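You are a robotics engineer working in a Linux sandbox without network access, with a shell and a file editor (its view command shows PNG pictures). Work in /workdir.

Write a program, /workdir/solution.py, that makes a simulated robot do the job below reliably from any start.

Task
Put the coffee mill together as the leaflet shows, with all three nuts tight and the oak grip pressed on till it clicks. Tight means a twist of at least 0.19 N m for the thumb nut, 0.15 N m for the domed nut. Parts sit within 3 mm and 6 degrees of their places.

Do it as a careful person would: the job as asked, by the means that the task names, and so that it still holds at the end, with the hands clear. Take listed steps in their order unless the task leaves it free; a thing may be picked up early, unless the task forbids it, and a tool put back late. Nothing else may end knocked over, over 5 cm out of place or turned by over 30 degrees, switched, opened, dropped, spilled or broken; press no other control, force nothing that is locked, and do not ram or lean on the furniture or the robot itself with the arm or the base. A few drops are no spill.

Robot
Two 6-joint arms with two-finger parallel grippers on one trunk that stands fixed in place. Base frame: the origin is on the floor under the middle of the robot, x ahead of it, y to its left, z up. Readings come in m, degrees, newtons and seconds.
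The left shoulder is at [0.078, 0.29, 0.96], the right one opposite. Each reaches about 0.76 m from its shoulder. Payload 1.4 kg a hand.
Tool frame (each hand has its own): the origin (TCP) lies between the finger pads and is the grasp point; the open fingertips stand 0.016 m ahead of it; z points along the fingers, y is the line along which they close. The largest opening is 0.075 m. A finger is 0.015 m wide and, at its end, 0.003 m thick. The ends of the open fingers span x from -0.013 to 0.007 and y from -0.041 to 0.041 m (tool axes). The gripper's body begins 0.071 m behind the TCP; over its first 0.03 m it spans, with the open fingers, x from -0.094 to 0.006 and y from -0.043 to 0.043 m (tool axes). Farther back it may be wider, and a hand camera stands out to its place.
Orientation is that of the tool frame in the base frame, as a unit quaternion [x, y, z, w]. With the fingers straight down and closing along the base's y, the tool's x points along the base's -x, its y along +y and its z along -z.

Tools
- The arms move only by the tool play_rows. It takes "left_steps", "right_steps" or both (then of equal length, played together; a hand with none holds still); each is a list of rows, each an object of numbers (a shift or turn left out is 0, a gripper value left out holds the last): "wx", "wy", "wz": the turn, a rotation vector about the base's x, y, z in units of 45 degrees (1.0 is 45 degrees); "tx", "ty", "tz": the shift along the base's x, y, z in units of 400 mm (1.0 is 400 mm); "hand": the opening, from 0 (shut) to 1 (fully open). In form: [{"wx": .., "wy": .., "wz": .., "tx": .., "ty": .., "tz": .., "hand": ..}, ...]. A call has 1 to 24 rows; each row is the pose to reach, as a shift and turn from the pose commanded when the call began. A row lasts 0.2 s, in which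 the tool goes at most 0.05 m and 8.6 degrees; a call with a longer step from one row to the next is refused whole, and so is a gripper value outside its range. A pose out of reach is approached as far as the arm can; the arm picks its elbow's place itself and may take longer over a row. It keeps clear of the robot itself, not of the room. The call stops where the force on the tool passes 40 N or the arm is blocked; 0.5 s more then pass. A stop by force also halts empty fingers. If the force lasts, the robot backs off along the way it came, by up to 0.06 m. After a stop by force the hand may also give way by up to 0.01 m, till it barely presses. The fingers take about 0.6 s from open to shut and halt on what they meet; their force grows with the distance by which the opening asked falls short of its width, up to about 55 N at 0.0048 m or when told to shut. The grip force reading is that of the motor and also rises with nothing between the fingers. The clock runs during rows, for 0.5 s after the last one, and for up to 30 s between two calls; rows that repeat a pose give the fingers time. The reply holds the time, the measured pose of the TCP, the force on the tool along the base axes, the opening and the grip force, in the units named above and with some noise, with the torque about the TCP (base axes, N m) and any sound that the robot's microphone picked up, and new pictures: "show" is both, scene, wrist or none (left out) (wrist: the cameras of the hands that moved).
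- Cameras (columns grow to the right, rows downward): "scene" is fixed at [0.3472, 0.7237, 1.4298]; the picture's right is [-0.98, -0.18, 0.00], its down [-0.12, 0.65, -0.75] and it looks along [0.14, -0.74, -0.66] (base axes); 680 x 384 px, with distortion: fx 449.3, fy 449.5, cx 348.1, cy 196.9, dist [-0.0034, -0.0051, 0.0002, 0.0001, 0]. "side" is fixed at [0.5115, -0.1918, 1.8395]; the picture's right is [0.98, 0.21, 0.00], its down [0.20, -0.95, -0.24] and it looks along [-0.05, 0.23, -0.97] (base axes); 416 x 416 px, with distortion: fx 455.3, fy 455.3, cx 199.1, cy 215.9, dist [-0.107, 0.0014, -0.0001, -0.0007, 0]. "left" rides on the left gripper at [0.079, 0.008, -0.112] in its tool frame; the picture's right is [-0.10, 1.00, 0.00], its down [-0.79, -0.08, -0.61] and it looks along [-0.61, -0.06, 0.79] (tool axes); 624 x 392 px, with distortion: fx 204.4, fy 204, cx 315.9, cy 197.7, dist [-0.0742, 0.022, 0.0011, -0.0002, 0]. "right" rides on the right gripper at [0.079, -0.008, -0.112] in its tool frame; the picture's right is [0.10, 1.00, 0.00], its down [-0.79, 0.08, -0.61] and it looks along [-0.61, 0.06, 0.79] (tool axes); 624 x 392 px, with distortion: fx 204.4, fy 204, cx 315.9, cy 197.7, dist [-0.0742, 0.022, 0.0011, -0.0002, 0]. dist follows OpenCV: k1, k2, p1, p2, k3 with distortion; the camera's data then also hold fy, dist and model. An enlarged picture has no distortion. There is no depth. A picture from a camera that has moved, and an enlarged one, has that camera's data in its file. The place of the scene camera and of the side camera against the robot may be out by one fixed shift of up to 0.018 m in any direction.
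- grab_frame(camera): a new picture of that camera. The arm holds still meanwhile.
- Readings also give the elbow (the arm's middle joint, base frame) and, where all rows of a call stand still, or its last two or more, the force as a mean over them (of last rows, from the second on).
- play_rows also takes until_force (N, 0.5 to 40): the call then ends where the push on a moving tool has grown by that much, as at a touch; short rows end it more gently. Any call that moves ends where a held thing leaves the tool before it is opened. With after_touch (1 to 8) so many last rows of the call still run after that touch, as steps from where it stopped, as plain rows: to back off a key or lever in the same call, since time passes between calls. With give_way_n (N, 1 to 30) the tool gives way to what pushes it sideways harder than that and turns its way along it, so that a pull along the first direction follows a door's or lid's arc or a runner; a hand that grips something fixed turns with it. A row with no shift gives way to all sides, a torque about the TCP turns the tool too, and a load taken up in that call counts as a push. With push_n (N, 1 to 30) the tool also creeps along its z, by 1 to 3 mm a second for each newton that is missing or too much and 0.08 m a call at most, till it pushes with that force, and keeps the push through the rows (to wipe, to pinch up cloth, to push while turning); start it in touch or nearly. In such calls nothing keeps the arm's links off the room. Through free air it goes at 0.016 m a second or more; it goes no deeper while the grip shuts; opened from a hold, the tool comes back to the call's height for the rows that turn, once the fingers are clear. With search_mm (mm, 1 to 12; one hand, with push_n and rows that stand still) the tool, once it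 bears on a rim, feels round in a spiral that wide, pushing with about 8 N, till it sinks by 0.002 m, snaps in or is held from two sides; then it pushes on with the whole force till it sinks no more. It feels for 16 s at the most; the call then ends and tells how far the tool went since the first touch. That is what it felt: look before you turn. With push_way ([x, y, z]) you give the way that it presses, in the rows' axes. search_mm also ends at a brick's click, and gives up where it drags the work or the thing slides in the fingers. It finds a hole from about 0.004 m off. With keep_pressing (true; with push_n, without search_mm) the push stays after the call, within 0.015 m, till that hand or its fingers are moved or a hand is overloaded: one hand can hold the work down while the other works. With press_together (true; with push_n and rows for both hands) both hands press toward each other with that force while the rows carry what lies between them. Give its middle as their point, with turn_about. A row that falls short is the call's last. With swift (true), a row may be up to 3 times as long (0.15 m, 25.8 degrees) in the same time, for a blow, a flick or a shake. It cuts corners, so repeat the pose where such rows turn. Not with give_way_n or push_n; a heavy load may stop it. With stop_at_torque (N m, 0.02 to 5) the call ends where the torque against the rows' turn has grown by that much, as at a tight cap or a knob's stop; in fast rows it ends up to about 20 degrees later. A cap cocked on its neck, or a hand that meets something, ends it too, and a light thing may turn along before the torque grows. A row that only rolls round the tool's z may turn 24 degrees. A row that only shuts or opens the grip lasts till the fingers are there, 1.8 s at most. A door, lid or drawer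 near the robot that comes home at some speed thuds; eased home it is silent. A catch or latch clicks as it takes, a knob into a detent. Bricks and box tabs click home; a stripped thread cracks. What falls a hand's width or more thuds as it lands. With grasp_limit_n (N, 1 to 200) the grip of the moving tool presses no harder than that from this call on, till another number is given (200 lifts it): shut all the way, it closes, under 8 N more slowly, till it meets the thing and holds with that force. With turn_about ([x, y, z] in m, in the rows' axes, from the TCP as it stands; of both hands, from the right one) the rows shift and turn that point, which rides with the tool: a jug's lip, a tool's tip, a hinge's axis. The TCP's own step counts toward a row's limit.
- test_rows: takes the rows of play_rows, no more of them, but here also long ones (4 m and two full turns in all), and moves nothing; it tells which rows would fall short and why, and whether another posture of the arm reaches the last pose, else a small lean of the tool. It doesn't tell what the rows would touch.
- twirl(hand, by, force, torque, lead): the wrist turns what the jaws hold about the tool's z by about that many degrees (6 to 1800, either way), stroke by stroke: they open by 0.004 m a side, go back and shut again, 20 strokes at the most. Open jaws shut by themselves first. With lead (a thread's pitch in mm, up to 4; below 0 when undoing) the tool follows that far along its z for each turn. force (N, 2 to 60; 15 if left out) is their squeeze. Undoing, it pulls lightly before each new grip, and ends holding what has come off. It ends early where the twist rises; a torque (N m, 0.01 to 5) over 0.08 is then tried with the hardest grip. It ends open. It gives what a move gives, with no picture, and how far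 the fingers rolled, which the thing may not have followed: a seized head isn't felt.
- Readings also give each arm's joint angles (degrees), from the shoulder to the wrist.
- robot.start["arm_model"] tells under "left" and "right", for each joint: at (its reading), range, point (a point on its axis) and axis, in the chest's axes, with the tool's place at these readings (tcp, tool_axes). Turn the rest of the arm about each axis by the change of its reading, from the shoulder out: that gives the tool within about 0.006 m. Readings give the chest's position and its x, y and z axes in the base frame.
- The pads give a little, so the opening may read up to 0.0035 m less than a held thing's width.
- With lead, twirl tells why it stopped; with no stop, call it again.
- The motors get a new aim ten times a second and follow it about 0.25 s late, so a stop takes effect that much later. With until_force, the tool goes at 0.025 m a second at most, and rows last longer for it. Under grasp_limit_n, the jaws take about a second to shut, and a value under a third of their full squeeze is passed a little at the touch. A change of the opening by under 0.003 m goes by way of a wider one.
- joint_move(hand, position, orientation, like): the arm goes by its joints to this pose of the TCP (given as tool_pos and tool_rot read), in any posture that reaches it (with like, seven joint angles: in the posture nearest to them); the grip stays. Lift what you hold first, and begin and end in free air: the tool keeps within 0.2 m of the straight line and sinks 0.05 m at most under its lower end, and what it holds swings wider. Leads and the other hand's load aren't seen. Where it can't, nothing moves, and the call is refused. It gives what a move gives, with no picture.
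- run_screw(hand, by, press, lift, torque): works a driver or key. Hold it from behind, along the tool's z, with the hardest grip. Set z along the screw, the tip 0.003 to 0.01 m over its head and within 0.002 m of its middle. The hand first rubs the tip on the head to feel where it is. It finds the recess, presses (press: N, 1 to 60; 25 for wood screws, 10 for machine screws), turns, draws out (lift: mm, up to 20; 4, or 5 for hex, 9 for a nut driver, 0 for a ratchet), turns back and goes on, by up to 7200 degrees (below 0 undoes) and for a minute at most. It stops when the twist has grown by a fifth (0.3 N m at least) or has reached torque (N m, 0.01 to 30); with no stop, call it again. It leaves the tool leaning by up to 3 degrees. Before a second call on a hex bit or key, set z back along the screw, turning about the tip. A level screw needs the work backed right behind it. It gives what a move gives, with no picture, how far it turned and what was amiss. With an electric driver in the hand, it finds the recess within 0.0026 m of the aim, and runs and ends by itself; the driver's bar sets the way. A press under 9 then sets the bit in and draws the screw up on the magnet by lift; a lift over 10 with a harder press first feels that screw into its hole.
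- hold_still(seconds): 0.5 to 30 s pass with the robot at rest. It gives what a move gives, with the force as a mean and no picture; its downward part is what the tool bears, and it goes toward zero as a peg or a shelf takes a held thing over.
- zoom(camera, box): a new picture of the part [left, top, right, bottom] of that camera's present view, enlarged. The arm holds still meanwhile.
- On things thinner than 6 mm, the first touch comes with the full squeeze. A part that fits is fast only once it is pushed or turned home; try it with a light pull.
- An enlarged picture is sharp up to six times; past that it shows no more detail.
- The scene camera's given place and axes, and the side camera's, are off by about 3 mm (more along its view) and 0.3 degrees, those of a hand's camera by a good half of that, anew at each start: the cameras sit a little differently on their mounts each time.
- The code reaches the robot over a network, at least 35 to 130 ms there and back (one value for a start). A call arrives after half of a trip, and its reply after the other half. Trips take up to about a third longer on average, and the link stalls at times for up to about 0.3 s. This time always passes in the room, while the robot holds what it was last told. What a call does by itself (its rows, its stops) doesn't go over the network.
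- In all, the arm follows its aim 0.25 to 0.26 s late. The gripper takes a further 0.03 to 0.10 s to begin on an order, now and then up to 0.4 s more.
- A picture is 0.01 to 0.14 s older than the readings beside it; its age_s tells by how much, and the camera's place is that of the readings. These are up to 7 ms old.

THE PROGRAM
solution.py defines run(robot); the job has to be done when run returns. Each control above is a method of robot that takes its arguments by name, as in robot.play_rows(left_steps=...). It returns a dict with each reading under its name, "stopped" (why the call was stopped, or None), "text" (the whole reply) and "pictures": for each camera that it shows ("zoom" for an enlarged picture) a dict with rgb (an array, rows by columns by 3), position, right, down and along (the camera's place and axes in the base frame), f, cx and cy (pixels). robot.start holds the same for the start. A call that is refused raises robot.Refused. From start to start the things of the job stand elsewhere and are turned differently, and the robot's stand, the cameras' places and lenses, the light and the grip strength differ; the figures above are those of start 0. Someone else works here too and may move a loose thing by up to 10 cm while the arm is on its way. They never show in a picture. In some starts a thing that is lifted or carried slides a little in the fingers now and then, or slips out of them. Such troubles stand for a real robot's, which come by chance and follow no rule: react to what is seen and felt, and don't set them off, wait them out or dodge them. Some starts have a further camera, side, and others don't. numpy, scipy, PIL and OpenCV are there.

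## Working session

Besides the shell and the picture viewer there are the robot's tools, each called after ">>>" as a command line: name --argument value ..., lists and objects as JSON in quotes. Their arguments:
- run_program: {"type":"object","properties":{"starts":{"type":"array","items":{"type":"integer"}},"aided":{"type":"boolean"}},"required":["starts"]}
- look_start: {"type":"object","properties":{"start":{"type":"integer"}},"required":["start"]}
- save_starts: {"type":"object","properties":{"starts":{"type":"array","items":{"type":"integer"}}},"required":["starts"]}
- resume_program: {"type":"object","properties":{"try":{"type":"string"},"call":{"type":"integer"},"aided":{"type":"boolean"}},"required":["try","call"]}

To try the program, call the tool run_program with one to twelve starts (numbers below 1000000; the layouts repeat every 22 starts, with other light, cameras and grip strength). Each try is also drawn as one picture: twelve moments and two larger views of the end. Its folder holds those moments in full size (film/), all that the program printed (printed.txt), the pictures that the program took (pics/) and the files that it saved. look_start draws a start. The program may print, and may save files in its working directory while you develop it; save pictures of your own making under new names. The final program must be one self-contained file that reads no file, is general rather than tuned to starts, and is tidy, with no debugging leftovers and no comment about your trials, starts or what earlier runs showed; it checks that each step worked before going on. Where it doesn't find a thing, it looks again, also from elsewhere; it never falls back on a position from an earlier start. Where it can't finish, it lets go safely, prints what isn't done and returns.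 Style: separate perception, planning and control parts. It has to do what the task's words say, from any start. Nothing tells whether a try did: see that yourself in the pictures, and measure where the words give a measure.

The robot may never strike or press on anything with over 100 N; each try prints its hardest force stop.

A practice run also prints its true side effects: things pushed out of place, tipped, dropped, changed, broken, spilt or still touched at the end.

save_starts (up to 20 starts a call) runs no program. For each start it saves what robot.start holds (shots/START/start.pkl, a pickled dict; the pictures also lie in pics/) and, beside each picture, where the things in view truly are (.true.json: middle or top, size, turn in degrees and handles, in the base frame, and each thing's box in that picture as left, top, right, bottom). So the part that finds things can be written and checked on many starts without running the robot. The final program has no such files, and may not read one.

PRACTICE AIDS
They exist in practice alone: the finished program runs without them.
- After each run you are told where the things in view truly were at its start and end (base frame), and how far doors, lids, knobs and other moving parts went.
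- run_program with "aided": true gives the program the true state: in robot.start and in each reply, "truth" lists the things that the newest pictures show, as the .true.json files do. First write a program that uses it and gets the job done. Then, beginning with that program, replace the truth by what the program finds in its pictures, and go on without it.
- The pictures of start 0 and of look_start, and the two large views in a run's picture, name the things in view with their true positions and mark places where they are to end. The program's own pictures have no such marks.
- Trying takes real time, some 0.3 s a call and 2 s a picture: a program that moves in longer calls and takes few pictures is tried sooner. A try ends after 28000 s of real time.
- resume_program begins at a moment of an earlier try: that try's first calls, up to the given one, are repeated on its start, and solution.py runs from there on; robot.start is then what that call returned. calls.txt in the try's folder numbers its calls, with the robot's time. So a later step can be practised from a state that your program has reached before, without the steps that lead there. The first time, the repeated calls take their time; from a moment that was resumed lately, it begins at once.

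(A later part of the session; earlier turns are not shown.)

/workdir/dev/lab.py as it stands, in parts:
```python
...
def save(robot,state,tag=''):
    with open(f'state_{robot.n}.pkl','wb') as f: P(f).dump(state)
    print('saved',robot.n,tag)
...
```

>>> run_program --starts '[198,201,202,203,205,207,208,209,210,212,214,217]'

```text
start 198: the program ran to its end; ended at 1575 s after 1033 calls; force stops 0; side effects: none; picture: runs/045_start198/film.png
truly, at the start (base frame, m): mill box middle [0.532, 0.122, 0.816], turned -94.0 degrees; grounds drawer middle [0.43, 0.301, 0.763], turned -89.0 degrees; ring burr middle [0.348, 0.128, 0.75], turned 162.0 degrees; burr spindle middle [0.637, -0.083, 0.82], turned -84.0 degrees; copper hopper middle [0.642, 0.331, 0.76], turned -80.0 degrees; iron bridge middle [0.546, -0.095, 0.748], turned -93.0 degrees; coil spring middle [0.411, -0.045, 0.748], turned 158.0 degrees; grind wheel middle [0.656, 0.038, 0.746], turned 3.0 degrees; nylon collar middle [0.5, -0.194, 0.745], turned -66.0 degrees; iron crank middle [0.406, 0.14, 0.757], turned -91.0 degrees; long brass spacer middle [0.565, 0.007, 0.761], turned -93.0 degrees; long brass spacer middle [0.445, -0.212, 0.761], turned -110.0 degrees; domed nut middle [0.448, -0.108, 0.751], turned 55.0 degrees; oak grip middle [0.678, 0.219, 0.758], turned 115.0 degrees; thumb nut middle [0.403, 0.04, 0.746], turned -15.0 degrees; thumb nut middle [0.448, -0.16, 0.746], turned 114.0 degrees
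truly, at the end (base frame, m): mill box middle [0.418, 0.266, 0.816], turned -64.0 degrees; grounds drawer middle [0.401, 0.258, 0.777], turned -64.0 degrees; ring burr middle [0.421, 0.267, 0.828], turned 117.0 degrees; burr spindle middle [0.42, 0.267, 0.874], turned -161.0 degrees; copper hopper middle [0.421, 0.268, 0.848], turned -67.0 degrees; iron bridge middle [0.42, 0.267, 0.878], turned 116.0 degrees; coil spring middle [0.42, 0.267, 0.894], turned -161.0 degrees; grind wheel middle [0.42, 0.267, 0.908], turned 29.0 degrees; nylon collar middle [0.42, 0.267, 0.919], turned -89.0 degrees; iron crank middle [0.439, 0.229, 0.942], turned -64.0 degrees; long brass spacer middle [0.397, 0.316, 0.849], turned -69.0 degrees; long brass spacer middle [0.444, 0.218, 0.849], turned -38.0 degrees; domed nut middle [0.42, 0.266, 0.947], turned -69.0 degrees; oak grip middle [0.458, 0.19, 0.954], turned 82.0 degrees; thumb nut middle [0.396, 0.316, 0.888], turned -3.0 degrees; thumb nut middle [0.444, 0.219, 0.888], turned 174.0 degrees
The mill is put together.

start 201: the program ran to its end; ended at 1731 s after 1077 calls; force stops 0; side effects: none; picture: runs/045_start201/film.png
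truly, at the start (base frame, m): mill box middle [0.386, 0.197, 0.816], turned -50.0 degrees; grounds drawer middle [0.222, 0.277, 0.763], turned -42.0 degrees; ring burr middle [0.456, 0.366, 0.75], turned -115.0 degrees; burr spindle middle [0.594, 0.206, 0.82], turned -49.0 degrees; copper hopper middle [0.326, 0.496, 0.76], turned -123.0 degrees; iron bridge middle [0.782, 0.161, 0.748], turned 42.0 degrees; coil spring middle [0.356, 0.364, 0.748], turned -61.0 degrees; grind wheel middle [0.43, 0.019, 0.746], turned -128.0 degrees; nylon collar middle [0.568, -0.064, 0.745], turned -171.0 degrees; iron crank middle [0.514, -0.024, 0.757], turned 27.0 degrees; long brass spacer middle [0.569, 0.074, 0.761], turned 174.0 degrees; long brass spacer middle [0.633, 0.106, 0.761], turned -109.0 degrees; domed nut middle [0.264, 0.07, 0.751], turned -67.0 degrees; oak grip middle [0.517, 0.125, 0.758], turned 27.0 degrees; thumb nut middle [0.461, 0.105, 0.746], turned 27.0 degrees; thumb nut middle [0.586, 0.294, 0.746], turned 67.0 degrees
truly, at the end (base frame, m): mill box middle [0.4, 0.242, 0.816], turned -49.0 degrees; grounds drawer middle [0.385, 0.23, 0.777], turned -49.0 degrees; ring burr middle [0.401, 0.243, 0.828], turned 131.0 degrees; burr spindle middle [0.401, 0.243, 0.874], turned -57.0 degrees; copper hopper middle [0.402, 0.243, 0.848], turned 171.0 degrees; iron bridge middle [0.401, 0.243, 0.878], turned -50.0 degrees; coil spring middle [0.401, 0.243, 0.894], turned -96.0 degrees; grind wheel middle [0.402, 0.243, 0.908], turned -103.0 degrees; nylon collar middle [0.402, 0.243, 0.919], turned -133.0 degrees; iron crank middle [0.429, 0.211, 0.942], turned -50.0 degrees; long brass spacer middle [0.437, 0.202, 0.849], turned -175.0 degrees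; long brass spacer middle [0.367, 0.284, 0.849], turned -97.0 degrees; domed nut middle [0.402, 0.243, 0.947], turned -91.0 degrees; oak grip middle [0.457, 0.178, 0.954], turned -21.0 degrees; thumb nut middle [0.366, 0.284, 0.888], turned 8.0 degrees; thumb nut middle [0.437, 0.202, 0.888], turned 26.0 degrees
The mill is put together.

start 202: the program ran to its end; ended at 1824 s after 1169 calls; force stops 0; side effects: none; picture: runs/045_start202/film.png
truly, at the start (base frame, m): mill box middle [0.451, 0.144, 0.816], turned -89.0 degrees; grounds drawer middle [0.352, 0.293, 0.763], turned -87.0 degrees; ring burr middle [0.587, 0.241, 0.75], turned 130.0 degrees; burr spindle middle [0.584, 0.059, 0.82], turned -94.0 degrees; copper hopper middle [0.52, 0.394, 0.76], turned 71.0 degrees; iron bridge middle [0.5, -0.168, 0.748], turned -150.0 degrees; coil spring middle [0.337, -0.068, 0.748], turned -129.0 degrees; grind wheel middle [0.349, 0.017, 0.746], turned 73.0 degrees; nylon collar middle [0.289, -0.09, 0.745], turned -78.0 degrees; iron crank middle [0.51, -0.051, 0.757], turned -106.0 degrees; long brass spacer middle [0.443, 0.024, 0.761], turned 150.0 degrees; long brass spacer middle [0.644, 0.099, 0.761], turned 75.0 degrees; domed nut middle [0.43, -0.065, 0.751], turned -6.0 degrees; oak grip middle [0.628, 0.343, 0.758], turned 112.0 degrees; thumb nut middle [0.763, 0.058, 0.746], turned 154.0 degrees; thumb nut middle [0.658, -0.04, 0.746], turned 150.0 degrees
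truly, at the end (base frame, m): mill box middle [0.418, 0.144, 0.816], turned -89.0 degrees; grounds drawer middle [0.399, 0.144, 0.777], turned -89.0 degrees; ring burr middle [0.42, 0.144, 0.828], turned 90.0 degrees; burr spindle middle [0.42, 0.143, 0.874], turned -96.0 degrees; copper hopper middle [0.42, 0.144, 0.848], turned 12.0 degrees; iron bridge middle [0.419, 0.143, 0.878], turned -89.0 degrees; coil spring middle [0.42, 0.143, 0.894], turned -112.0 degrees; grind wheel middle [0.42, 0.143, 0.908], turned 88.0 degrees; nylon collar middle [0.42, 0.143, 0.919], turned -47.0 degrees; iron crank middle [0.421, 0.1, 0.941], turned -88.0 degrees; long brass spacer middle [0.422, 0.09, 0.849], turned 136.0 degrees; long brass spacer middle [0.419, 0.198, 0.849], turned 123.0 degrees; domed nut middle [0.419, 0.142, 0.947], turned -57.0 degrees; oak grip middle [0.422, 0.057, 0.953], turned 83.0 degrees; thumb nut middle [0.421, 0.09, 0.888], turned 132.0 degrees; thumb nut middle [0.419, 0.198, 0.888], turned 98.0 degrees
Set back in trying to fit the drawer: the drawer is not where it was.
The mill is put together.

start 203: the program ran to its end; ended at 2171 s after 1452 calls; force stops 0; side effects: none; picture: runs/045_start203/film.png
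truly, at the start (base frame, m): mill box middle [0.479, 0.268, 0.816], turned 136.0 degrees; grounds drawer middle [0.235, 0.313, 0.763], turned -50.0 degrees; ring burr middle [0.201, 0.135, 0.75], turned -157.0 degrees; burr spindle middle [0.592, 0.158, 0.82], turned -53.0 degrees; copper hopper middle [0.284, 0.488, 0.76], turned -44.0 degrees; iron bridge middle [0.714, -0.045, 0.748], turned 77.0 degrees; coil spring middle [0.463, 0.121, 0.748], turned 150.0 degrees; grind wheel middle [0.32, 0.223, 0.746], turned 99.0 degrees; nylon collar middle [0.745, 0.235, 0.745], turned 51.0 degrees; iron crank middle [0.388, 0.411, 0.757], turned 60.0 degrees; long brass spacer middle [0.706, 0.185, 0.761], turned -137.0 degrees; long brass spacer middle [0.388, 0.004, 0.761], turned 52.0 degrees; domed nut middle [0.526, 0.005, 0.751], turned 176.0 degrees; oak grip middle [0.406, 0.178, 0.758], turned 125.0 degrees; thumb nut middle [0.445, -0.076, 0.746], turned -22.0 degrees; thumb nut middle [0.489, -0.047, 0.746], turned 162.0 degrees
truly, at the end (base frame, m): mill box middle [0.391, 0.188, 0.816], turned 120.0 degrees; grounds drawer middle [0.409, 0.199, 0.777], turned 120.0 degrees; ring burr middle [0.389, 0.187, 0.828], turned 120.0 degrees; burr spindle middle [0.388, 0.188, 0.874], turned 24.0 degrees; copper hopper middle [0.389, 0.188, 0.848], turned -102.0 degrees; iron bridge middle [0.388, 0.188, 0.878], turned 120.0 degrees; coil spring middle [0.388, 0.188, 0.894], turned -123.0 degrees; grind wheel middle [0.388, 0.188, 0.908], turned 128.0 degrees; nylon collar middle [0.388, 0.188, 0.919], turned 34.0 degrees; iron crank middle [0.366, 0.225, 0.941], turned 120.0 degrees; long brass spacer middle [0.362, 0.233, 0.849], turned -136.0 degrees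; long brass spacer middle [0.416, 0.14, 0.849], turned 69.0 degrees; domed nut middle [0.387, 0.189, 0.947], turned -175.0 degrees; oak grip middle [0.344, 0.262, 0.953], turned -145.0 degrees; thumb nut middle [0.416, 0.14, 0.888], turned -34.0 degrees; thumb nut middle [0.362, 0.234, 0.888], turned -179.0 degrees
Set back in trying to fit the ring burr: the ring burr is not where it was.
Set back in trying to fit the crank: the crank does not go in.
Set back in trying to fit the crank: the crank does not go in.
Set back in trying to fit the crank: the crank is not where it was.
Set back in trying to fit the crank: the crank is not where it was.
The mill is put together.

start 205: the program ran to its end; ended at 1561 s after 1003 calls; force stops 0; side effects: none; picture: runs/045_start205/film.png
truly, at the start (base frame, m): mill box middle [0.505, -0.213, 0.816], turned -89.0 degrees; grounds drawer middle [0.323, 0.012, 0.763], turned -89.0 degrees; ring burr middle [0.526, -0.043, 0.75], turned -173.0 degrees; burr spindle middle [0.511, -0.35, 0.82], turned -90.0 degrees; copper hopper middle [0.602, 0.11, 0.76], turned -5.0 degrees; iron bridge middle [0.393, -0.382, 0.748], turned -87.0 degrees; coil spring middle [0.243, -0.361, 0.748], turned -124.0 degrees; grind wheel middle [0.323, -0.397, 0.746], turned 138.0 degrees; nylon collar middle [0.311, -0.325, 0.745], turned 101.0 degrees; iron crank middle [0.351, -0.188, 0.757], turned 133.0 degrees; long brass spacer middle [0.231, -0.278, 0.761], turned -75.0 degrees; long brass spacer middle [0.243, -0.456, 0.761], turned -164.0 degrees; domed nut middle [0.515, -0.52, 0.751], turned -163.0 degrees; oak grip middle [0.626, -0.062, 0.758], turned 0.0 degrees; thumb nut middle [0.343, -0.459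, 0.746], turned -121.0 degrees; thumb nut middle [0.588, -0.368, 0.746], turned -140.0 degrees
truly, at the end (base frame, m): mill box middle [0.413, -0.177, 0.816], turned -89.0 degrees; grounds drawer middle [0.394, -0.178, 0.777], turned -89.0 degrees; ring burr middle [0.415, -0.177, 0.828], turned -89.0 degrees; burr spindle middle [0.414, -0.178, 0.874], turned -2.0 degrees; copper hopper middle [0.415, -0.178, 0.848], turned -80.0 degrees; iron bridge middle [0.414, -0.178, 0.878], turned 91.0 degrees; coil spring middle [0.414, -0.178, 0.894], turned -33.0 degrees; grind wheel middle [0.413, -0.178, 0.908], turned 169.0 degrees; nylon collar middle [0.413, -0.178, 0.919], turned 152.0 degrees; iron crank middle [0.416, -0.221, 0.941], turned -87.0 degrees; long brass spacer middle [0.416, -0.23, 0.849], turned -73.0 degrees; long brass spacer middle [0.414, -0.123, 0.849], turned -43.0 degrees; domed nut middle [0.413, -0.179, 0.947], turned -105.0 degrees; oak grip middle [0.418, -0.264, 0.953], turned -5.0 degrees; thumb nut middle [0.414, -0.123, 0.888], turned -73.0 degrees; thumb nut middle [0.416, -0.231, 0.888], turned -135.0 degrees
Set back in trying to fit the thumb nut: the thumb nut is not where it was.
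The mill is put together.

start 207: the program ran to its end; ended at 1767 s after 1134 calls; force stops 0; side effects: none; picture: runs/045_start207/film.png
truly, at the start (base frame, m): mill box middle [0.51, 0.056, 0.816], turned -86.0 degrees; grounds drawer middle [0.362, 0.229, 0.763], turned -107.0 degrees; ring burr middle [0.644, 0.083, 0.75], turned -155.0 degrees; burr spindle middle [0.592, -0.085, 0.82], turned -77.0 degrees; copper hopper middle [0.56, 0.36, 0.76], turned 144.0 degrees; iron bridge middle [0.325, -0.132, 0.748], turned 48.0 degrees; coil spring middle [0.651, 0.155, 0.748], turned 25.0 degrees; grind wheel middle [0.507, -0.073, 0.746], turned 174.0 degrees; nylon collar middle [0.426, -0.179, 0.745], turned -126.0 degrees; iron crank middle [0.359, 0.11, 0.757], turned 29.0 degrees; long brass spacer middle [0.503, -0.09, 0.773], turned -85.0 degrees; long brass spacer middle [0.412, -0.13, 0.761], turned 169.0 degrees; domed nut middle [0.522, -0.199, 0.751], turned 80.0 degrees; oak grip middle [0.391, 0.04, 0.758], turned 90.0 degrees; thumb nut middle [0.493, 0.196, 0.746], turned -146.0 degrees; thumb nut middle [0.32, 0.033, 0.746], turned -54.0 degrees
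truly, at the end (base frame, m): mill box middle [0.398, 0.122, 0.816], turned -146.0 degrees; grounds drawer middle [0.387, 0.138, 0.777], turned -146.0 degrees; ring burr middle [0.399, 0.12, 0.828], turned -146.0 degrees; burr spindle middle [0.399, 0.12, 0.874], turned 26.0 degrees; copper hopper middle [0.399, 0.119, 0.848], turned 110.0 degrees; iron bridge middle [0.399, 0.12, 0.878], turned 34.0 degrees; coil spring middle [0.399, 0.12, 0.894], turned 10.0 degrees; grind wheel middle [0.398, 0.12, 0.908], turned 160.0 degrees; nylon collar middle [0.398, 0.12, 0.919], turned -147.0 degrees; iron crank middle [0.362, 0.096, 0.941], turned -146.0 degrees; long brass spacer middle [0.354, 0.09, 0.849], turned 10.0 degrees; long brass spacer middle [0.445, 0.15, 0.849], turned -120.0 degrees; domed nut middle [0.397, 0.12, 0.947], turned 123.0 degrees; oak grip middle [0.326, 0.072, 0.954], turned 150.0 degrees; thumb nut middle [0.444, 0.15, 0.888], turned 179.0 degrees; thumb nut middle [0.354, 0.09, 0.888], turned -75.0 degrees
Set back in trying to fit the hopper: the hopper is not where it was.
Set back in trying to fit the oak grip: the oak grip is not where it was.
The mill is put together.

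start 208: the program ran to its end; ended at 1699 s after 1108 calls; force stops 0; side effects: none; picture: runs/045_start208/film.png
truly, at the start (base frame, m): mill box middle [0.497, 0.045, 0.816], turned -98.0 degrees; grounds drawer middle [0.362, 0.264, 0.763], turned -83.0 degrees; ring burr middle [0.545, 0.354, 0.75], turned -95.0 degrees; burr spindle middle [0.572, -0.09, 0.82], turned -92.0 degrees; copper hopper middle [0.528, 0.207, 0.76], turned -56.0 degrees; iron bridge middle [0.404, -0.137, 0.748], turned -87.0 degrees; coil spring middle [0.343, -0.003, 0.748], turned 59.0 degrees; grind wheel middle [0.65, -0.157, 0.746], turned 130.0 degrees; nylon collar middle [0.68, -0.252, 0.745], turned -174.0 degrees; iron crank middle [0.35, 0.091, 0.757], turned 136.0 degrees; long brass spacer middle [0.67, -0.202, 0.747], turned 27.0 degrees; long brass spacer middle [0.313, -0.253, 0.761], turned 152.0 degrees; domed nut middle [0.356, -0.152, 0.751], turned 159.0 degrees; oak grip middle [0.656, 0.088, 0.758], turned -33.0 degrees; thumb nut middle [0.325, -0.065, 0.746], turned 102.0 degrees; thumb nut middle [0.654, -0.06, 0.746], turned -53.0 degrees
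truly, at the end (base frame, m): mill box middle [0.4, 0.122, 0.816], turned -127.0 degrees; grounds drawer middle [0.385, 0.133, 0.777], turned -127.0 degrees; ring burr middle [0.401, 0.121, 0.828], turned -127.0 degrees; burr spindle middle [0.4, 0.121, 0.874], turned 46.0 degrees; copper hopper middle [0.401, 0.121, 0.848], turned -32.0 degrees; iron bridge middle [0.401, 0.121, 0.878], turned 53.0 degrees; coil spring middle [0.4, 0.121, 0.894], turned 85.0 degrees; grind wheel middle [0.4, 0.121, 0.908], turned 159.0 degrees; nylon collar middle [0.4, 0.121, 0.919], turned -112.0 degrees; iron crank middle [0.374, 0.087, 0.941], turned -126.0 degrees; long brass spacer middle [0.369, 0.078, 0.849], turned -35.0 degrees; long brass spacer middle [0.435, 0.163, 0.849], turned -156.0 degrees; domed nut middle [0.399, 0.12, 0.947], turned -167.0 degrees; oak grip middle [0.349, 0.052, 0.954], turned -57.0 degrees; thumb nut middle [0.434, 0.164, 0.888], turned 80.0 degrees; thumb nut middle [0.369, 0.078, 0.888], turned -25.0 degrees
Set back in trying to fit the grind wheel: the grind wheel is not where it was.
The mill is put together.

start 209: the program ran to its end; ended at 1692 s after 1097 calls; force stops 0; side effects: none; picture: runs/045_start209/film.png
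truly, at the start (base frame, m): mill box middle [0.525, 0.034, 0.816], turned 177.0 degrees; grounds drawer middle [0.485, 0.304, 0.763], turned -86.0 degrees; ring burr middle [0.514, 0.171, 0.75], turned -155.0 degrees; burr spindle middle [0.549, -0.096, 0.82], turned -88.0 degrees; copper hopper middle [0.636, 0.257, 0.76], turned 168.0 degrees; iron bridge middle [0.453, -0.142, 0.748], turned 67.0 degrees; coil spring middle [0.631, -0.02, 0.748], turned 0.0 degrees; grind wheel middle [0.638, -0.103, 0.746], turned -88.0 degrees; nylon collar middle [0.337, -0.162, 0.745], turned 34.0 degrees; iron crank middle [0.376, 0.092, 0.757], turned 103.0 degrees; long brass spacer middle [0.548, -0.275, 0.761], turned 155.0 degrees; long brass spacer middle [0.38, -0.272, 0.761], turned -134.0 degrees; domed nut middle [0.377, -0.092, 0.751], turned 102.0 degrees; oak grip middle [0.383, -0.002, 0.758], turned 50.0 degrees; thumb nut middle [0.331, 0.003, 0.746], turned 133.0 degrees; thumb nut middle [0.33, -0.097, 0.746], turned 58.0 degrees
truly, at the end (base frame, m): mill box middle [0.341, 0.06, 0.816], turned 176.0 degrees; grounds drawer middle [0.342, 0.079, 0.777], turned 177.0 degrees; ring burr middle [0.341, 0.057, 0.828], turned 177.0 degrees; burr spindle middle [0.34, 0.057, 0.874], turned -101.0 degrees; copper hopper middle [0.341, 0.058, 0.848], turned 101.0 degrees; iron bridge middle [0.34, 0.058, 0.878], turned -4.0 degrees; coil spring middle [0.34, 0.057, 0.894], turned 31.0 degrees; grind wheel middle [0.34, 0.057, 0.908], turned -52.0 degrees; nylon collar middle [0.339, 0.057, 0.919], turned 78.0 degrees; iron crank middle [0.297, 0.06, 0.941], turned 176.0 degrees; long brass spacer middle [0.395, 0.054, 0.849], turned -179.0 degrees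; long brass spacer middle [0.287, 0.062, 0.849], turned -54.0 degrees; domed nut middle [0.338, 0.057, 0.947], turned 49.0 degrees; oak grip middle [0.254, 0.063, 0.953], turned 77.0 degrees; thumb nut middle [0.395, 0.054, 0.888], turned 117.0 degrees; thumb nut middle [0.287, 0.061, 0.888], turned 13.0 degrees
Set back in trying to make room for the work: the box has not come to its place.
Set back in trying to fit the thumb nut: the thumb nut is not where it was.
Set back in trying to fit the spring: the spring is out of reach.
The mill is put together.

start 210: the program ran to its end; ended at 2530 s after 1814 calls; force stops 0; side effects: none; picture: runs/045_start210/film.png
truly, at the start (base frame, m): mill box middle [0.457, 0.166, 0.816], turned 137.0 degrees; grounds drawer middle [0.256, 0.111, 0.763], turned -44.0 degrees; ring burr middle [0.567, 0.264, 0.75], turned 36.0 degrees; burr spindle middle [0.607, 0.056, 0.82], turned -45.0 degrees; copper hopper middle [0.231, 0.295, 0.76], turned -159.0 degrees; iron bridge middle [0.578, -0.049, 0.748], turned -71.0 degrees; coil spring middle [0.39, 0.025, 0.748], turned 18.0 degrees; grind wheel middle [0.534, -0.235, 0.746], turned 39.0 degrees; nylon collar middle [0.726, 0.111, 0.745], turned 20.0 degrees; iron crank middle [0.349, -0.006, 0.757], turned 122.0 degrees; long brass spacer middle [0.653, 0.177, 0.761], turned -108.0 degrees; long brass spacer middle [0.751, 0.054, 0.761], turned -161.0 degrees; domed nut middle [0.564, 0.108, 0.751], turned 56.0 degrees; oak grip middle [0.426, 0.387, 0.758], turned 96.0 degrees; thumb nut middle [0.449, 0.016, 0.746], turned -155.0 degrees; thumb nut middle [0.525, -0.108, 0.746], turned -162.0 degrees
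truly, at the end (base frame, m): mill box middle [0.393, 0.155, 0.816], turned -162.0 degrees; grounds drawer middle [0.386, 0.173, 0.777], turned -162.0 degrees; ring burr middle [0.393, 0.153, 0.828], turned 18.0 degrees; burr spindle middle [0.394, 0.153, 0.874], turned -72.0 degrees; copper hopper middle [0.231, 0.295, 0.76], turned -159.0 degrees; iron bridge middle [0.578, -0.049, 0.748], turned -71.0 degrees; coil spring middle [0.39, 0.025, 0.748], turned 18.0 degrees; grind wheel middle [0.534, -0.235, 0.746], turned 39.0 degrees; nylon collar middle [0.462, 0.308, 0.745], turned 50.0 degrees; iron crank middle [0.349, -0.006, 0.757], turned 122.0 degrees; long brass spacer middle [0.445, 0.17, 0.849], turned -12.0 degrees; long brass spacer middle [0.521, 0.18, 0.747], turned -78.0 degrees; domed nut middle [0.412, 0.292, 0.751], turned 115.0 degrees; oak grip middle [0.426, 0.387, 0.758], turned 96.0 degrees; thumb nut middle [0.449, 0.016, 0.746], turned -155.0 degrees; thumb nut middle [0.525, -0.108, 0.746], turned -162.0 degrees
Set back in trying to fit the spacer: the spacer is not where it was.
Set back in trying to fit the spacer: the spacer has moved.
Set back in trying to fit the spacer: the spacer is not where it was.
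Set back in trying to fit the spacer: the spacer is not where it was.
Set back in trying to fit the spacer: the spacer is out of reach.
Set back in trying to fit the spacer: the spacer is out of reach.
Set back in trying to fit the spacer: the spacer is out of reach.
Set back in trying to fit the spacer: the spacer is out of reach.
Set back in trying to fit the spacer: the spacer is out of reach.
Set back in trying to fit the spacer: the spacer is out of reach.
Set back in trying to fit the spacer: the spacer is out of reach.
Set back in trying to fit the spacer: the spacer is out of reach.
Set back in trying to fit the spacer: the spacer is out of reach.
Set back in trying to fit the spacer: the spacer is out of reach.
Set back in trying to fit the spacer: the spacer is out of reach.
Set back in trying to fit the spacer: the spacer is out of reach.
Set back in trying to fit the spacer: the spacer is out of reach.
Set back in trying to fit the spacer: the spacer is out of reach.
Set back in trying to fit the spacer: the spacer is out of reach.
Stopped, as the spacer is out of reach. Not done: fit the spacer, fit the hopper, fit the bridge, fit the thumb nut, fit the thumb nut, fit the spring, fit the grind wheel, fit the collar, fit the crank, fit the domed nut, fit the oak grip, take the hands clear.

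start 212: the program ran to its end; ended at 1665 s after 1096 calls; force stops 0; side effects: none; picture: runs/045_start212/film.png
truly, at the start (base frame, m): mill box middle [0.507, 0.06, 0.816], turned -90.0 degrees; grounds drawer middle [0.347, 0.234, 0.763], turned -88.0 degrees; ring burr middle [0.526, 0.255, 0.75], turned -134.0 degrees; burr spindle middle [0.558, -0.118, 0.82], turned -93.0 degrees; copper hopper middle [0.631, 0.296, 0.76], turned -4.0 degrees; iron bridge middle [0.434, -0.25, 0.748], turned -172.0 degrees; coil spring middle [0.489, -0.109, 0.748], turned 48.0 degrees; grind wheel middle [0.381, -0.096, 0.746], turned 39.0 degrees; nylon collar middle [0.667, -0.163, 0.745], turned 119.0 degrees; iron crank middle [0.378, 0.087, 0.757], turned 94.0 degrees; long brass spacer middle [0.676, 0.016, 0.761], turned -96.0 degrees; long brass spacer middle [0.346, -0.153, 0.761], turned -92.0 degrees; domed nut middle [0.305, 0.102, 0.751], turned -116.0 degrees; oak grip middle [0.693, 0.214, 0.758], turned -69.0 degrees; thumb nut middle [0.277, -0.109, 0.746], turned 158.0 degrees; thumb nut middle [0.524, -0.046, 0.746], turned -118.0 degrees
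truly, at the end (base frame, m): mill box middle [0.398, 0.183, 0.816], turned -150.0 degrees; grounds drawer middle [0.389, 0.199, 0.777], turned -150.0 degrees; ring burr middle [0.399, 0.182, 0.828], turned -150.0 degrees; burr spindle middle [0.399, 0.181, 0.874], turned 23.0 degrees; copper hopper middle [0.399, 0.181, 0.848], turned -103.0 degrees; iron bridge middle [0.4, 0.182, 0.878], turned -151.0 degrees; coil spring middle [0.4, 0.181, 0.894], turned 78.0 degrees; grind wheel middle [0.399, 0.182, 0.908], turned 67.0 degrees; nylon collar middle [0.399, 0.182, 0.919], turned 170.0 degrees; iron crank middle [0.362, 0.161, 0.942], turned -151.0 degrees; long brass spacer middle [0.353, 0.155, 0.849], turned -99.0 degrees; long brass spacer middle [0.446, 0.208, 0.849], turned -34.0 degrees; domed nut middle [0.398, 0.182, 0.947], turned -120.0 degrees; oak grip middle [0.324, 0.14, 0.954], turned -106.0 degrees; thumb nut middle [0.446, 0.208, 0.888], turned 175.0 degrees; thumb nut middle [0.353, 0.155, 0.888], turned -115.0 degrees
Set back in trying to make room for the work: the drawer is not seen in the fingers.
Set back in trying to fit the hopper: the hopper is not where it was.
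The mill is put together.

start 214: the program ran to its end; ended at 1958 s after 1359 calls; force stops 0; side effects: none; picture: runs/045_start214/film.png
truly, at the start (base frame, m): mill box middle [0.572, 0.102, 0.816], turned 52.0 degrees; grounds drawer middle [0.361, 0.273, 0.763], turned -96.0 degrees; ring burr middle [0.515, 0.249, 0.75], turned -95.0 degrees; burr spindle middle [0.548, -0.109, 0.82], turned -78.0 degrees; copper hopper middle [0.541, 0.338, 0.76], turned 176.0 degrees; iron bridge middle [0.445, -0.131, 0.748], turned -70.0 degrees; coil spring middle [0.334, 0.164, 0.748], turned -150.0 degrees; grind wheel middle [0.686, -0.047, 0.746], turned -146.0 degrees; nylon collar middle [0.432, 0.149, 0.745], turned 165.0 degrees; iron crank middle [0.358, 0.002, 0.757], turned -56.0 degrees; long brass spacer middle [0.43, -0.265, 0.761], turned 7.0 degrees; long brass spacer middle [0.294, -0.04, 0.761], turned -166.0 degrees; domed nut middle [0.321, -0.18, 0.751], turned 141.0 degrees; oak grip middle [0.654, 0.319, 0.758], turned -86.0 degrees; thumb nut middle [0.643, -0.162, 0.746], turned -99.0 degrees; thumb nut middle [0.377, -0.206, 0.746], turned -114.0 degrees
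truly, at the end (base frame, m): mill box middle [0.387, 0.058, 0.816], turned 7.0 degrees; grounds drawer middle [0.388, 0.039, 0.777], turned 7.0 degrees; ring burr middle [0.387, 0.06, 0.828], turned 7.0 degrees; burr spindle middle [0.387, 0.06, 0.874], turned -1.0 degrees; copper hopper middle [0.386, 0.06, 0.848], turned 119.0 degrees; iron bridge middle [0.387, 0.059, 0.878], turned -173.0 degrees; coil spring middle [0.388, 0.059, 0.894], turned 37.0 degrees; grind wheel middle [0.388, 0.059, 0.908], turned -92.0 degrees; nylon collar middle [0.388, 0.059, 0.919], turned 98.0 degrees; iron crank middle [0.43, 0.064, 0.941], turned 7.0 degrees; long brass spacer middle [0.44, 0.066, 0.849], turned 75.0 degrees; long brass spacer middle [0.333, 0.053, 0.849], turned -157.0 degrees; domed nut middle [0.389, 0.059, 0.947], turned 146.0 degrees; oak grip middle [0.473, 0.068, 0.953], turned -122.0 degrees; thumb nut middle [0.44, 0.067, 0.888], turned -114.0 degrees; thumb nut middle [0.333, 0.053, 0.888], turned -89.0 degrees
Set back in trying to fit the hopper: the hopper is not where it was.
The mill is put together.

start 217: the program ran to its end; ended at 1529 s after 999 calls; force stops 0; side effects: none; picture: runs/045_start217/film.png
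truly, at the start (base frame, m): mill box middle [0.439, 0.154, 0.816], turned -46.0 degrees; grounds drawer middle [0.253, 0.237, 0.763], turned -37.0 degrees; ring burr middle [0.526, 0.285, 0.75], turned 115.0 degrees; burr spindle middle [0.568, 0.08, 0.82], turned -29.0 degrees; copper hopper middle [0.408, 0.357, 0.76], turned 33.0 degrees; iron bridge middle [0.567, -0.018, 0.748], turned -43.0 degrees; coil spring middle [0.475, -0.06, 0.748], turned 30.0 degrees; grind wheel middle [0.64, -0.117, 0.746], turned -148.0 degrees; nylon collar middle [0.6, 0.222, 0.745], turned 144.0 degrees; iron crank middle [0.301, 0.067, 0.757], turned 124.0 degrees; long brass spacer middle [0.407, -0.065, 0.761], turned -161.0 degrees; long brass spacer middle [0.702, 0.049, 0.761], turned -63.0 degrees; domed nut middle [0.27, 0.003, 0.751], turned -20.0 degrees; oak grip middle [0.233, 0.046, 0.758], turned 166.0 degrees; thumb nut middle [0.487, -0.009, 0.746], turned 64.0 degrees; thumb nut middle [0.48, 0.047, 0.746], turned 51.0 degrees
truly, at the end (base frame, m): mill box middle [0.356, 0.175, 0.816], turned -152.0 degrees; grounds drawer middle [0.347, 0.192, 0.777], turned -152.0 degrees; ring burr middle [0.357, 0.173, 0.828], turned -152.0 degrees; burr spindle middle [0.357, 0.174, 0.874], turned 21.0 degrees; copper hopper middle [0.357, 0.173, 0.848], turned 13.0 degrees; iron bridge middle [0.357, 0.174, 0.878], turned 28.0 degrees; coil spring middle [0.357, 0.174, 0.894], turned 57.0 degrees; grind wheel middle [0.357, 0.174, 0.908], turned -107.0 degrees; nylon collar middle [0.357, 0.174, 0.919], turned 77.0 degrees; iron crank middle [0.319, 0.154, 0.942], turned -151.0 degrees; long brass spacer middle [0.405, 0.198, 0.849], turned 124.0 degrees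; long brass spacer middle [0.309, 0.148, 0.849], turned -123.0 degrees; domed nut middle [0.356, 0.174, 0.947], turned 24.0 degrees; oak grip middle [0.282, 0.133, 0.954], turned -138.0 degrees; thumb nut middle [0.309, 0.148, 0.888], turned 35.0 degrees; thumb nut middle [0.405, 0.199, 0.888], turned 23.0 degrees
The mill is put together.
```

```bash
cd /workdir; cmp solution.py final_B.py && echo same; wc -l solution.py; ls runs | tail -14; ls runs/045_start210; cat runs/045_start210/printed.txt | tail -40
```

```text
same
3213 solution.py
044_start196
044_start197
045_start198
045_start201
045_start202
045_start203
045_start205
045_start207
045_start208
045_start209
045_start210
045_start212
045_start214
045_start217
calls.txt
film
film.png
pics
printed.txt
solution.py
Set back in trying to fit the spacer: the spacer is not where it was.
Set back in trying to fit the spacer: the spacer has moved.
Set back in trying to fit the spacer: the spacer is not where it was.
Set back in trying to fit the spacer: the spacer is not where it was.
Set back in trying to fit the spacer: the spacer is out of reach.
Set back in trying to fit the spacer: the spacer is out of reach.
Set back in trying to fit the spacer: the spacer is out of reach.
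Set back in trying to fit the spacer: the spacer is out of reach.
Set back in trying to fit the spacer: the spacer is out of reach.
Set back in trying to fit the spacer: the spacer is out of reach.
Set back in trying to fit the spacer: the spacer is out of reach.
Set back in trying to fit the spacer: the spacer is out of reach.
Set back in trying to fit the spacer: the spacer is out of reach.
Set back in trying to fit the spacer: the spacer is out of reach.
Set back in trying to fit the spacer: the spacer is out of reach.
Set back in trying to fit the spacer: the spacer is out of reach.
Set back in trying to fit the spacer: the spacer is out of reach.
Set back in trying to fit the spacer: the spacer is out of reach.
Set back in trying to fit the spacer: the spacer is out of reach.
Stopped, as the spacer is out of reach. Not done: fit the spacer, fit the hopper, fit the bridge, fit the thumb nut, fit the thumb nut, fit the spring, fit the grind wheel, fit the collar, fit the crank, fit the domed nut, fit the oak grip, take the hands clear.
```

View /workdir/runs/045_start210/film.png

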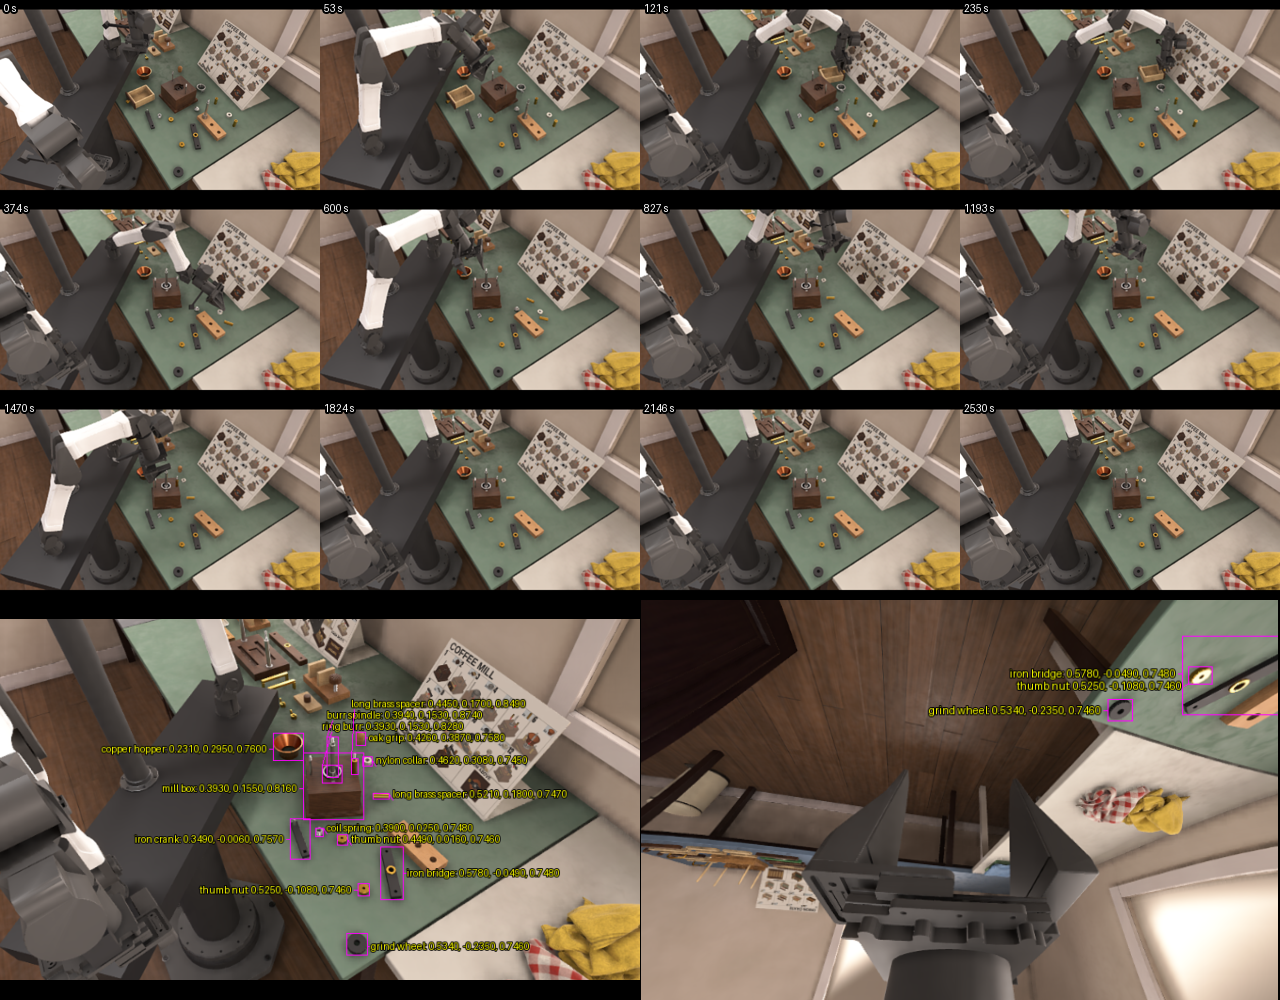

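View /workdir/runs/045_start217/film.png

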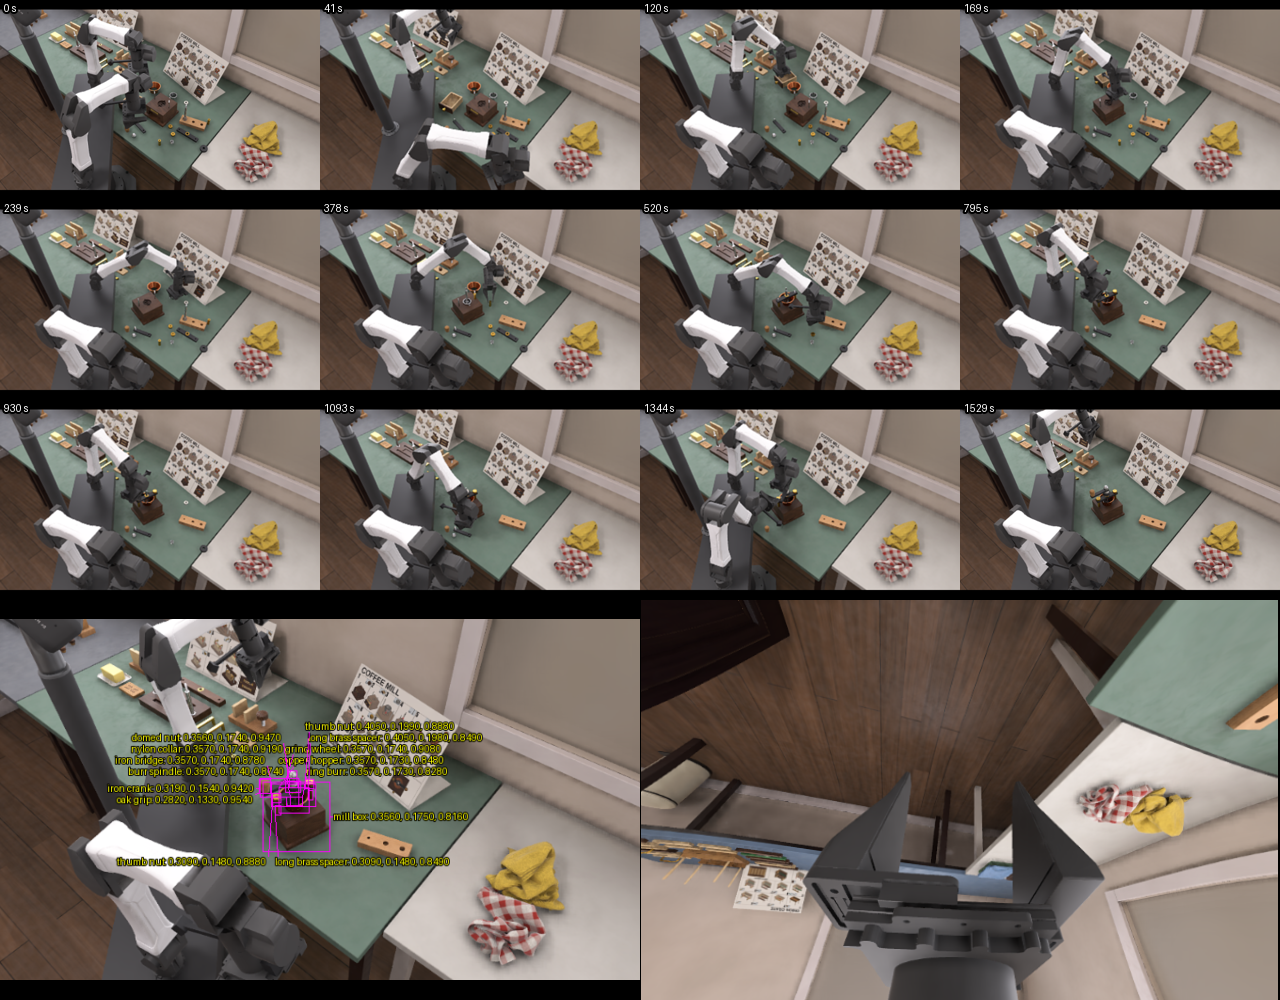

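```bash
cd /workdir; grep -nEi "open\(|imwrite|imread|pickle|np\.save|np\.load|truth|debug|TODO|start [0-9]|trial|earlier run|batch" solution.py | head -20; echo ---; grep -n "^import\|^from" solution.py; echo ---; grep -n "print(" solution.py; echo ---; for s in 198 201 202 203 205 207 208 209 212 214 217; do echo "== $s"; cat runs/045_start$s/printed.txt; done
```

```text
---
8:from contextlib import suppress
9:from copy import copy
10:from functools import cache, cached_property, partial
11:from itertools import combinations, islice, product
13:import cv2
14:import numpy as np
15:from scipy import ndimage, sparse
16:from scipy.linalg import block_diag
17:from scipy.optimize import linear_sum_assignment
18:from scipy.spatial import ConvexHull, KDTree
19:from scipy.spatial.transform import Rotation
---
3189:                print(f"Set back in trying to {name}: {trouble}.")
3206:                print(f"Stopped, as {trouble}. Not done: {', '.join(name for name, _ in self.steps)}.")
3209:        print("The mill is put together.")
---
== 198
The mill is put together.
== 201
The mill is put together.
== 202
Set back in trying to fit the drawer: the drawer is not where it was.
The mill is put together.
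== 203
Set back in trying to fit the ring burr: the ring burr is not where it was.
Set back in trying to fit the crank: the crank does not go in.
Set back in trying to fit the crank: the crank does not go in.
Set back in trying to fit the crank: the crank is not where it was.
Set back in trying to fit the crank: the crank is not where it was.
The mill is put together.
== 205
Set back in trying to fit the thumb nut: the thumb nut is not where it was.
The mill is put together.
== 207
Set back in trying to fit the hopper: the hopper is not where it was.
Set back in trying to fit the oak grip: the oak grip is not where it was.
The mill is put together.
== 208
Set back in trying to fit the grind wheel: the grind wheel is not where it was.
The mill is put together.
== 209
Set back in trying to make room for the work: the box has not come to its place.
Set back in trying to fit the thumb nut: the thumb nut is not where it was.
Set back in trying to fit the spring: the spring is out of reach.
The mill is put together.
== 212
Set back in trying to make room for the work: the drawer is not seen in the fingers.
Set back in trying to fit the hopper: the hopper is not where it was.
The mill is put together.
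== 214
Set back in trying to fit the hopper: the hopper is not where it was.
The mill is put together.
== 217
The mill is put together.
```

```bash
cd /workdir; ls runs/045_start210/film; wc -l runs/045_start210/calls.txt; ls runs/045_start210/pics | wc -l; head -c 1500 runs/045_start210/calls.txt
```

```text
00_0s.png
01_53s.png
02_121s.png
03_235s.png
04_374s.png
05_600s.png
06_827s.png
07_1193s.png
08_1470s.png
09_1824s.png
10_2146s.png
11_2530s.png
1814 runs/045_start210/calls.txt
2298
1 2.4 s play_rows
2 4.4 s play_rows
3 5.9 s play_rows
4 6.0 s grab_frame
5 6.1 s zoom
6 6.2 s zoom
7 8.9 s play_rows
8 9.0 s grab_frame
9 9.1 s zoom
10 9.2 s zoom
11 10.5 s play_rows
12 10.6 s grab_frame
13 10.7 s zoom
14 10.7 s zoom
15 14.3 s play_rows
16 14.4 s grab_frame
17 14.5 s zoom
18 14.5 s zoom
19 18.1 s play_rows
20 18.2 s grab_frame
21 18.3 s zoom
22 18.4 s zoom
23 21.7 s play_rows
24 21.8 s grab_frame
25 21.9 s zoom
26 21.9 s zoom
27 23.9 s play_rows
28 24.0 s grab_frame
29 24.1 s zoom
30 24.2 s zoom
31 27.2 s play_rows
32 27.2 s grab_frame
33 27.3 s zoom
34 27.4 s zoom
35 29.6 s play_rows
36 29.6 s grab_frame
37 29.7 s zoom
38 29.8 s zoom
39 33.4 s play_rows
40 33.4 s grab_frame
41 33.5 s zoom
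42 33.6 s zoom
43 35.8 s play_rows
44 37.4 s play_rows
45 37.4 s grab_frame
46 37.5 s zoom
47 37.6 s zoom
48 40.1 s play_rows
49 40.2 s grab_frame
50 40.3 s zoom
51 40.4 s zoom
52 41.7 s play_rows
53 41.8 s grab_frame
54 41.9 s zoom
55 42.0 s zoom
56 45.5 s play_rows
57 45.6 s grab_frame
58 45.7 s zoom
59 45.8 s zoom
60 49.3 s play_rows
61 49.4 s grab_frame
62 49.5 s zoom
63 49.5 s zoom
64 52.9 s play_rows
65 53.0 s grab_frame
66 53.1 s zoom
67 53.1 s zoom
68 55.1 s play_rows
69 55.2 s grab_frame
70 55.3 s zoom
71 55.4 s zoom
72 58.5 s play_rows
73 58.5 s grab_frame
74 58.6 s zoom
75 58.7 s zoom
76 60.9 s play_rows
77 61.0 s grab_frame
78 61.0 s zoom
79 61.1 s zoom
80 64.9 s play_rows
81 65.0 s grab_frame
82 65.0 s zoom
83 65.1 s zoom
84 67.3 s play_rows
85 100.7 s play_row
```

```bash
cd /workdir; python - <<'E'
from PIL import Image
fs=['03_235s','04_374s','05_600s','06_827s','07_1193s','08_1470s']
ims=[Image.open(f'runs/045_start210/film/{f}.png').convert('RGB') for f in fs]
w,h=ims[0].size; print(w,h)
box=(int(w*.42),int(h*.2),int(w*.82),int(h*.8))
cs=[i.crop(box).resize((520,440),Image.LANCZOS) for i in ims]
o=Image.new('RGB',(520*3,880))
for k,c in enumerate(cs): o.paste(c,(520*(k%3),440*(k//3)))
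o.save('dev/f210_close.png')
E
awk '$2>=300 && $2<=620' runs/045_start210/calls.txt | grep -v "zoom\|grab_frame" | awk '{printf "%s@%s %s; ", $1,$2,$4}' | head -c 3000
```

```text
640 400
185@300.3 play_rows; 189@305.2 play_rows; 190@308.4 play_rows; 192@310.2 play_rows; 194@313.1 play_rows; 195@314.3 play_rows; 196@315.5 play_rows; 197@316.4 play_rows; 198@318.2 play_rows; 200@320.6 play_rows; 203@325.5 play_rows; 205@327.6 play_rows; 206@328.5 play_rows; 207@330.5 play_rows; 209@331.6 play_rows; 210@332.6 play_rows; 211@333.6 play_rows; 212@334.6 play_rows; 213@336.7 play_rows; 214@338.3 play_rows; 215@339.8 play_rows; 216@342.0 play_rows; 220@354.2 play_rows; 221@358.0 play_rows; 223@359.8 play_rows; 225@361.6 play_rows; 226@362.8 play_rows; 227@364.0 play_rows; 228@365.8 play_rows; 229@370.1 play_rows; 230@371.9 play_rows; 232@374.0 hold_still; 234@376.4 hold_still; 235@381.5 play_rows; 239@384.3 play_rows; 243@387.6 play_rows; 247@389.4 play_rows; 251@403.6 play_rows; 253@405.2 play_rows; 255@406.5 play_rows; 256@408.1 play_rows; 257@409.3 play_rows; 258@411.1 play_rows; 259@414.5 play_rows; 260@416.2 play_rows; 262@427.7 play_rows; 263@430.5 play_rows; 265@432.3 play_rows; 267@433.8 play_rows; 268@435.0 play_rows; 269@436.1 play_rows; 270@438.1 play_rows; 271@442.3 play_rows; 272@444.1 play_rows; 274@455.9 play_rows; 275@457.1 play_rows; 277@458.9 play_rows; 279@460.3 play_rows; 280@461.5 play_rows; 281@462.6 play_rows; 282@464.6 play_rows; 283@468.8 play_rows; 284@470.6 play_rows; 286@482.5 play_rows; 287@484.7 play_rows; 289@486.4 play_rows; 291@488.1 play_rows; 292@490.1 play_rows; 293@494.3 play_rows; 294@496.1 play_rows; 296@507.6 play_rows; 297@508.7 play_rows; 299@510.4 play_rows; 301@512.1 play_rows; 302@514.1 play_rows; 303@518.3 play_rows; 304@520.1 play_rows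; 306@527.3 play_rows; 308@528.9 play_rows; 310@530.6 play_rows; 311@532.0 play_rows; 312@533.1 play_rows; 313@535.1 play_rows; 314@539.5 play_rows; 315@541.3 play_rows; 317@547.7 play_rows; 319@549.4 hold_still; 321@560.5 play_rows; 323@562.0 play_rows; 325@564.0 play_rows; 326@565.2 play_rows; 327@567.1 play_rows; 328@569.5 play_rows; 329@571.3 play_rows; 331@577.9 play_rows; 333@579.7 hold_still; 335@581.4 hold_still; 336@585.3 play_rows; 340@590.2 play_rows; 344@592.8 play_rows; 348@595.8 play_rows; 349@600.4 play_rows; 353@612.3 play_rows; 354@616.1 play_rows; 356@617.9 play_rows; 358@619.7 play_rows; 
```

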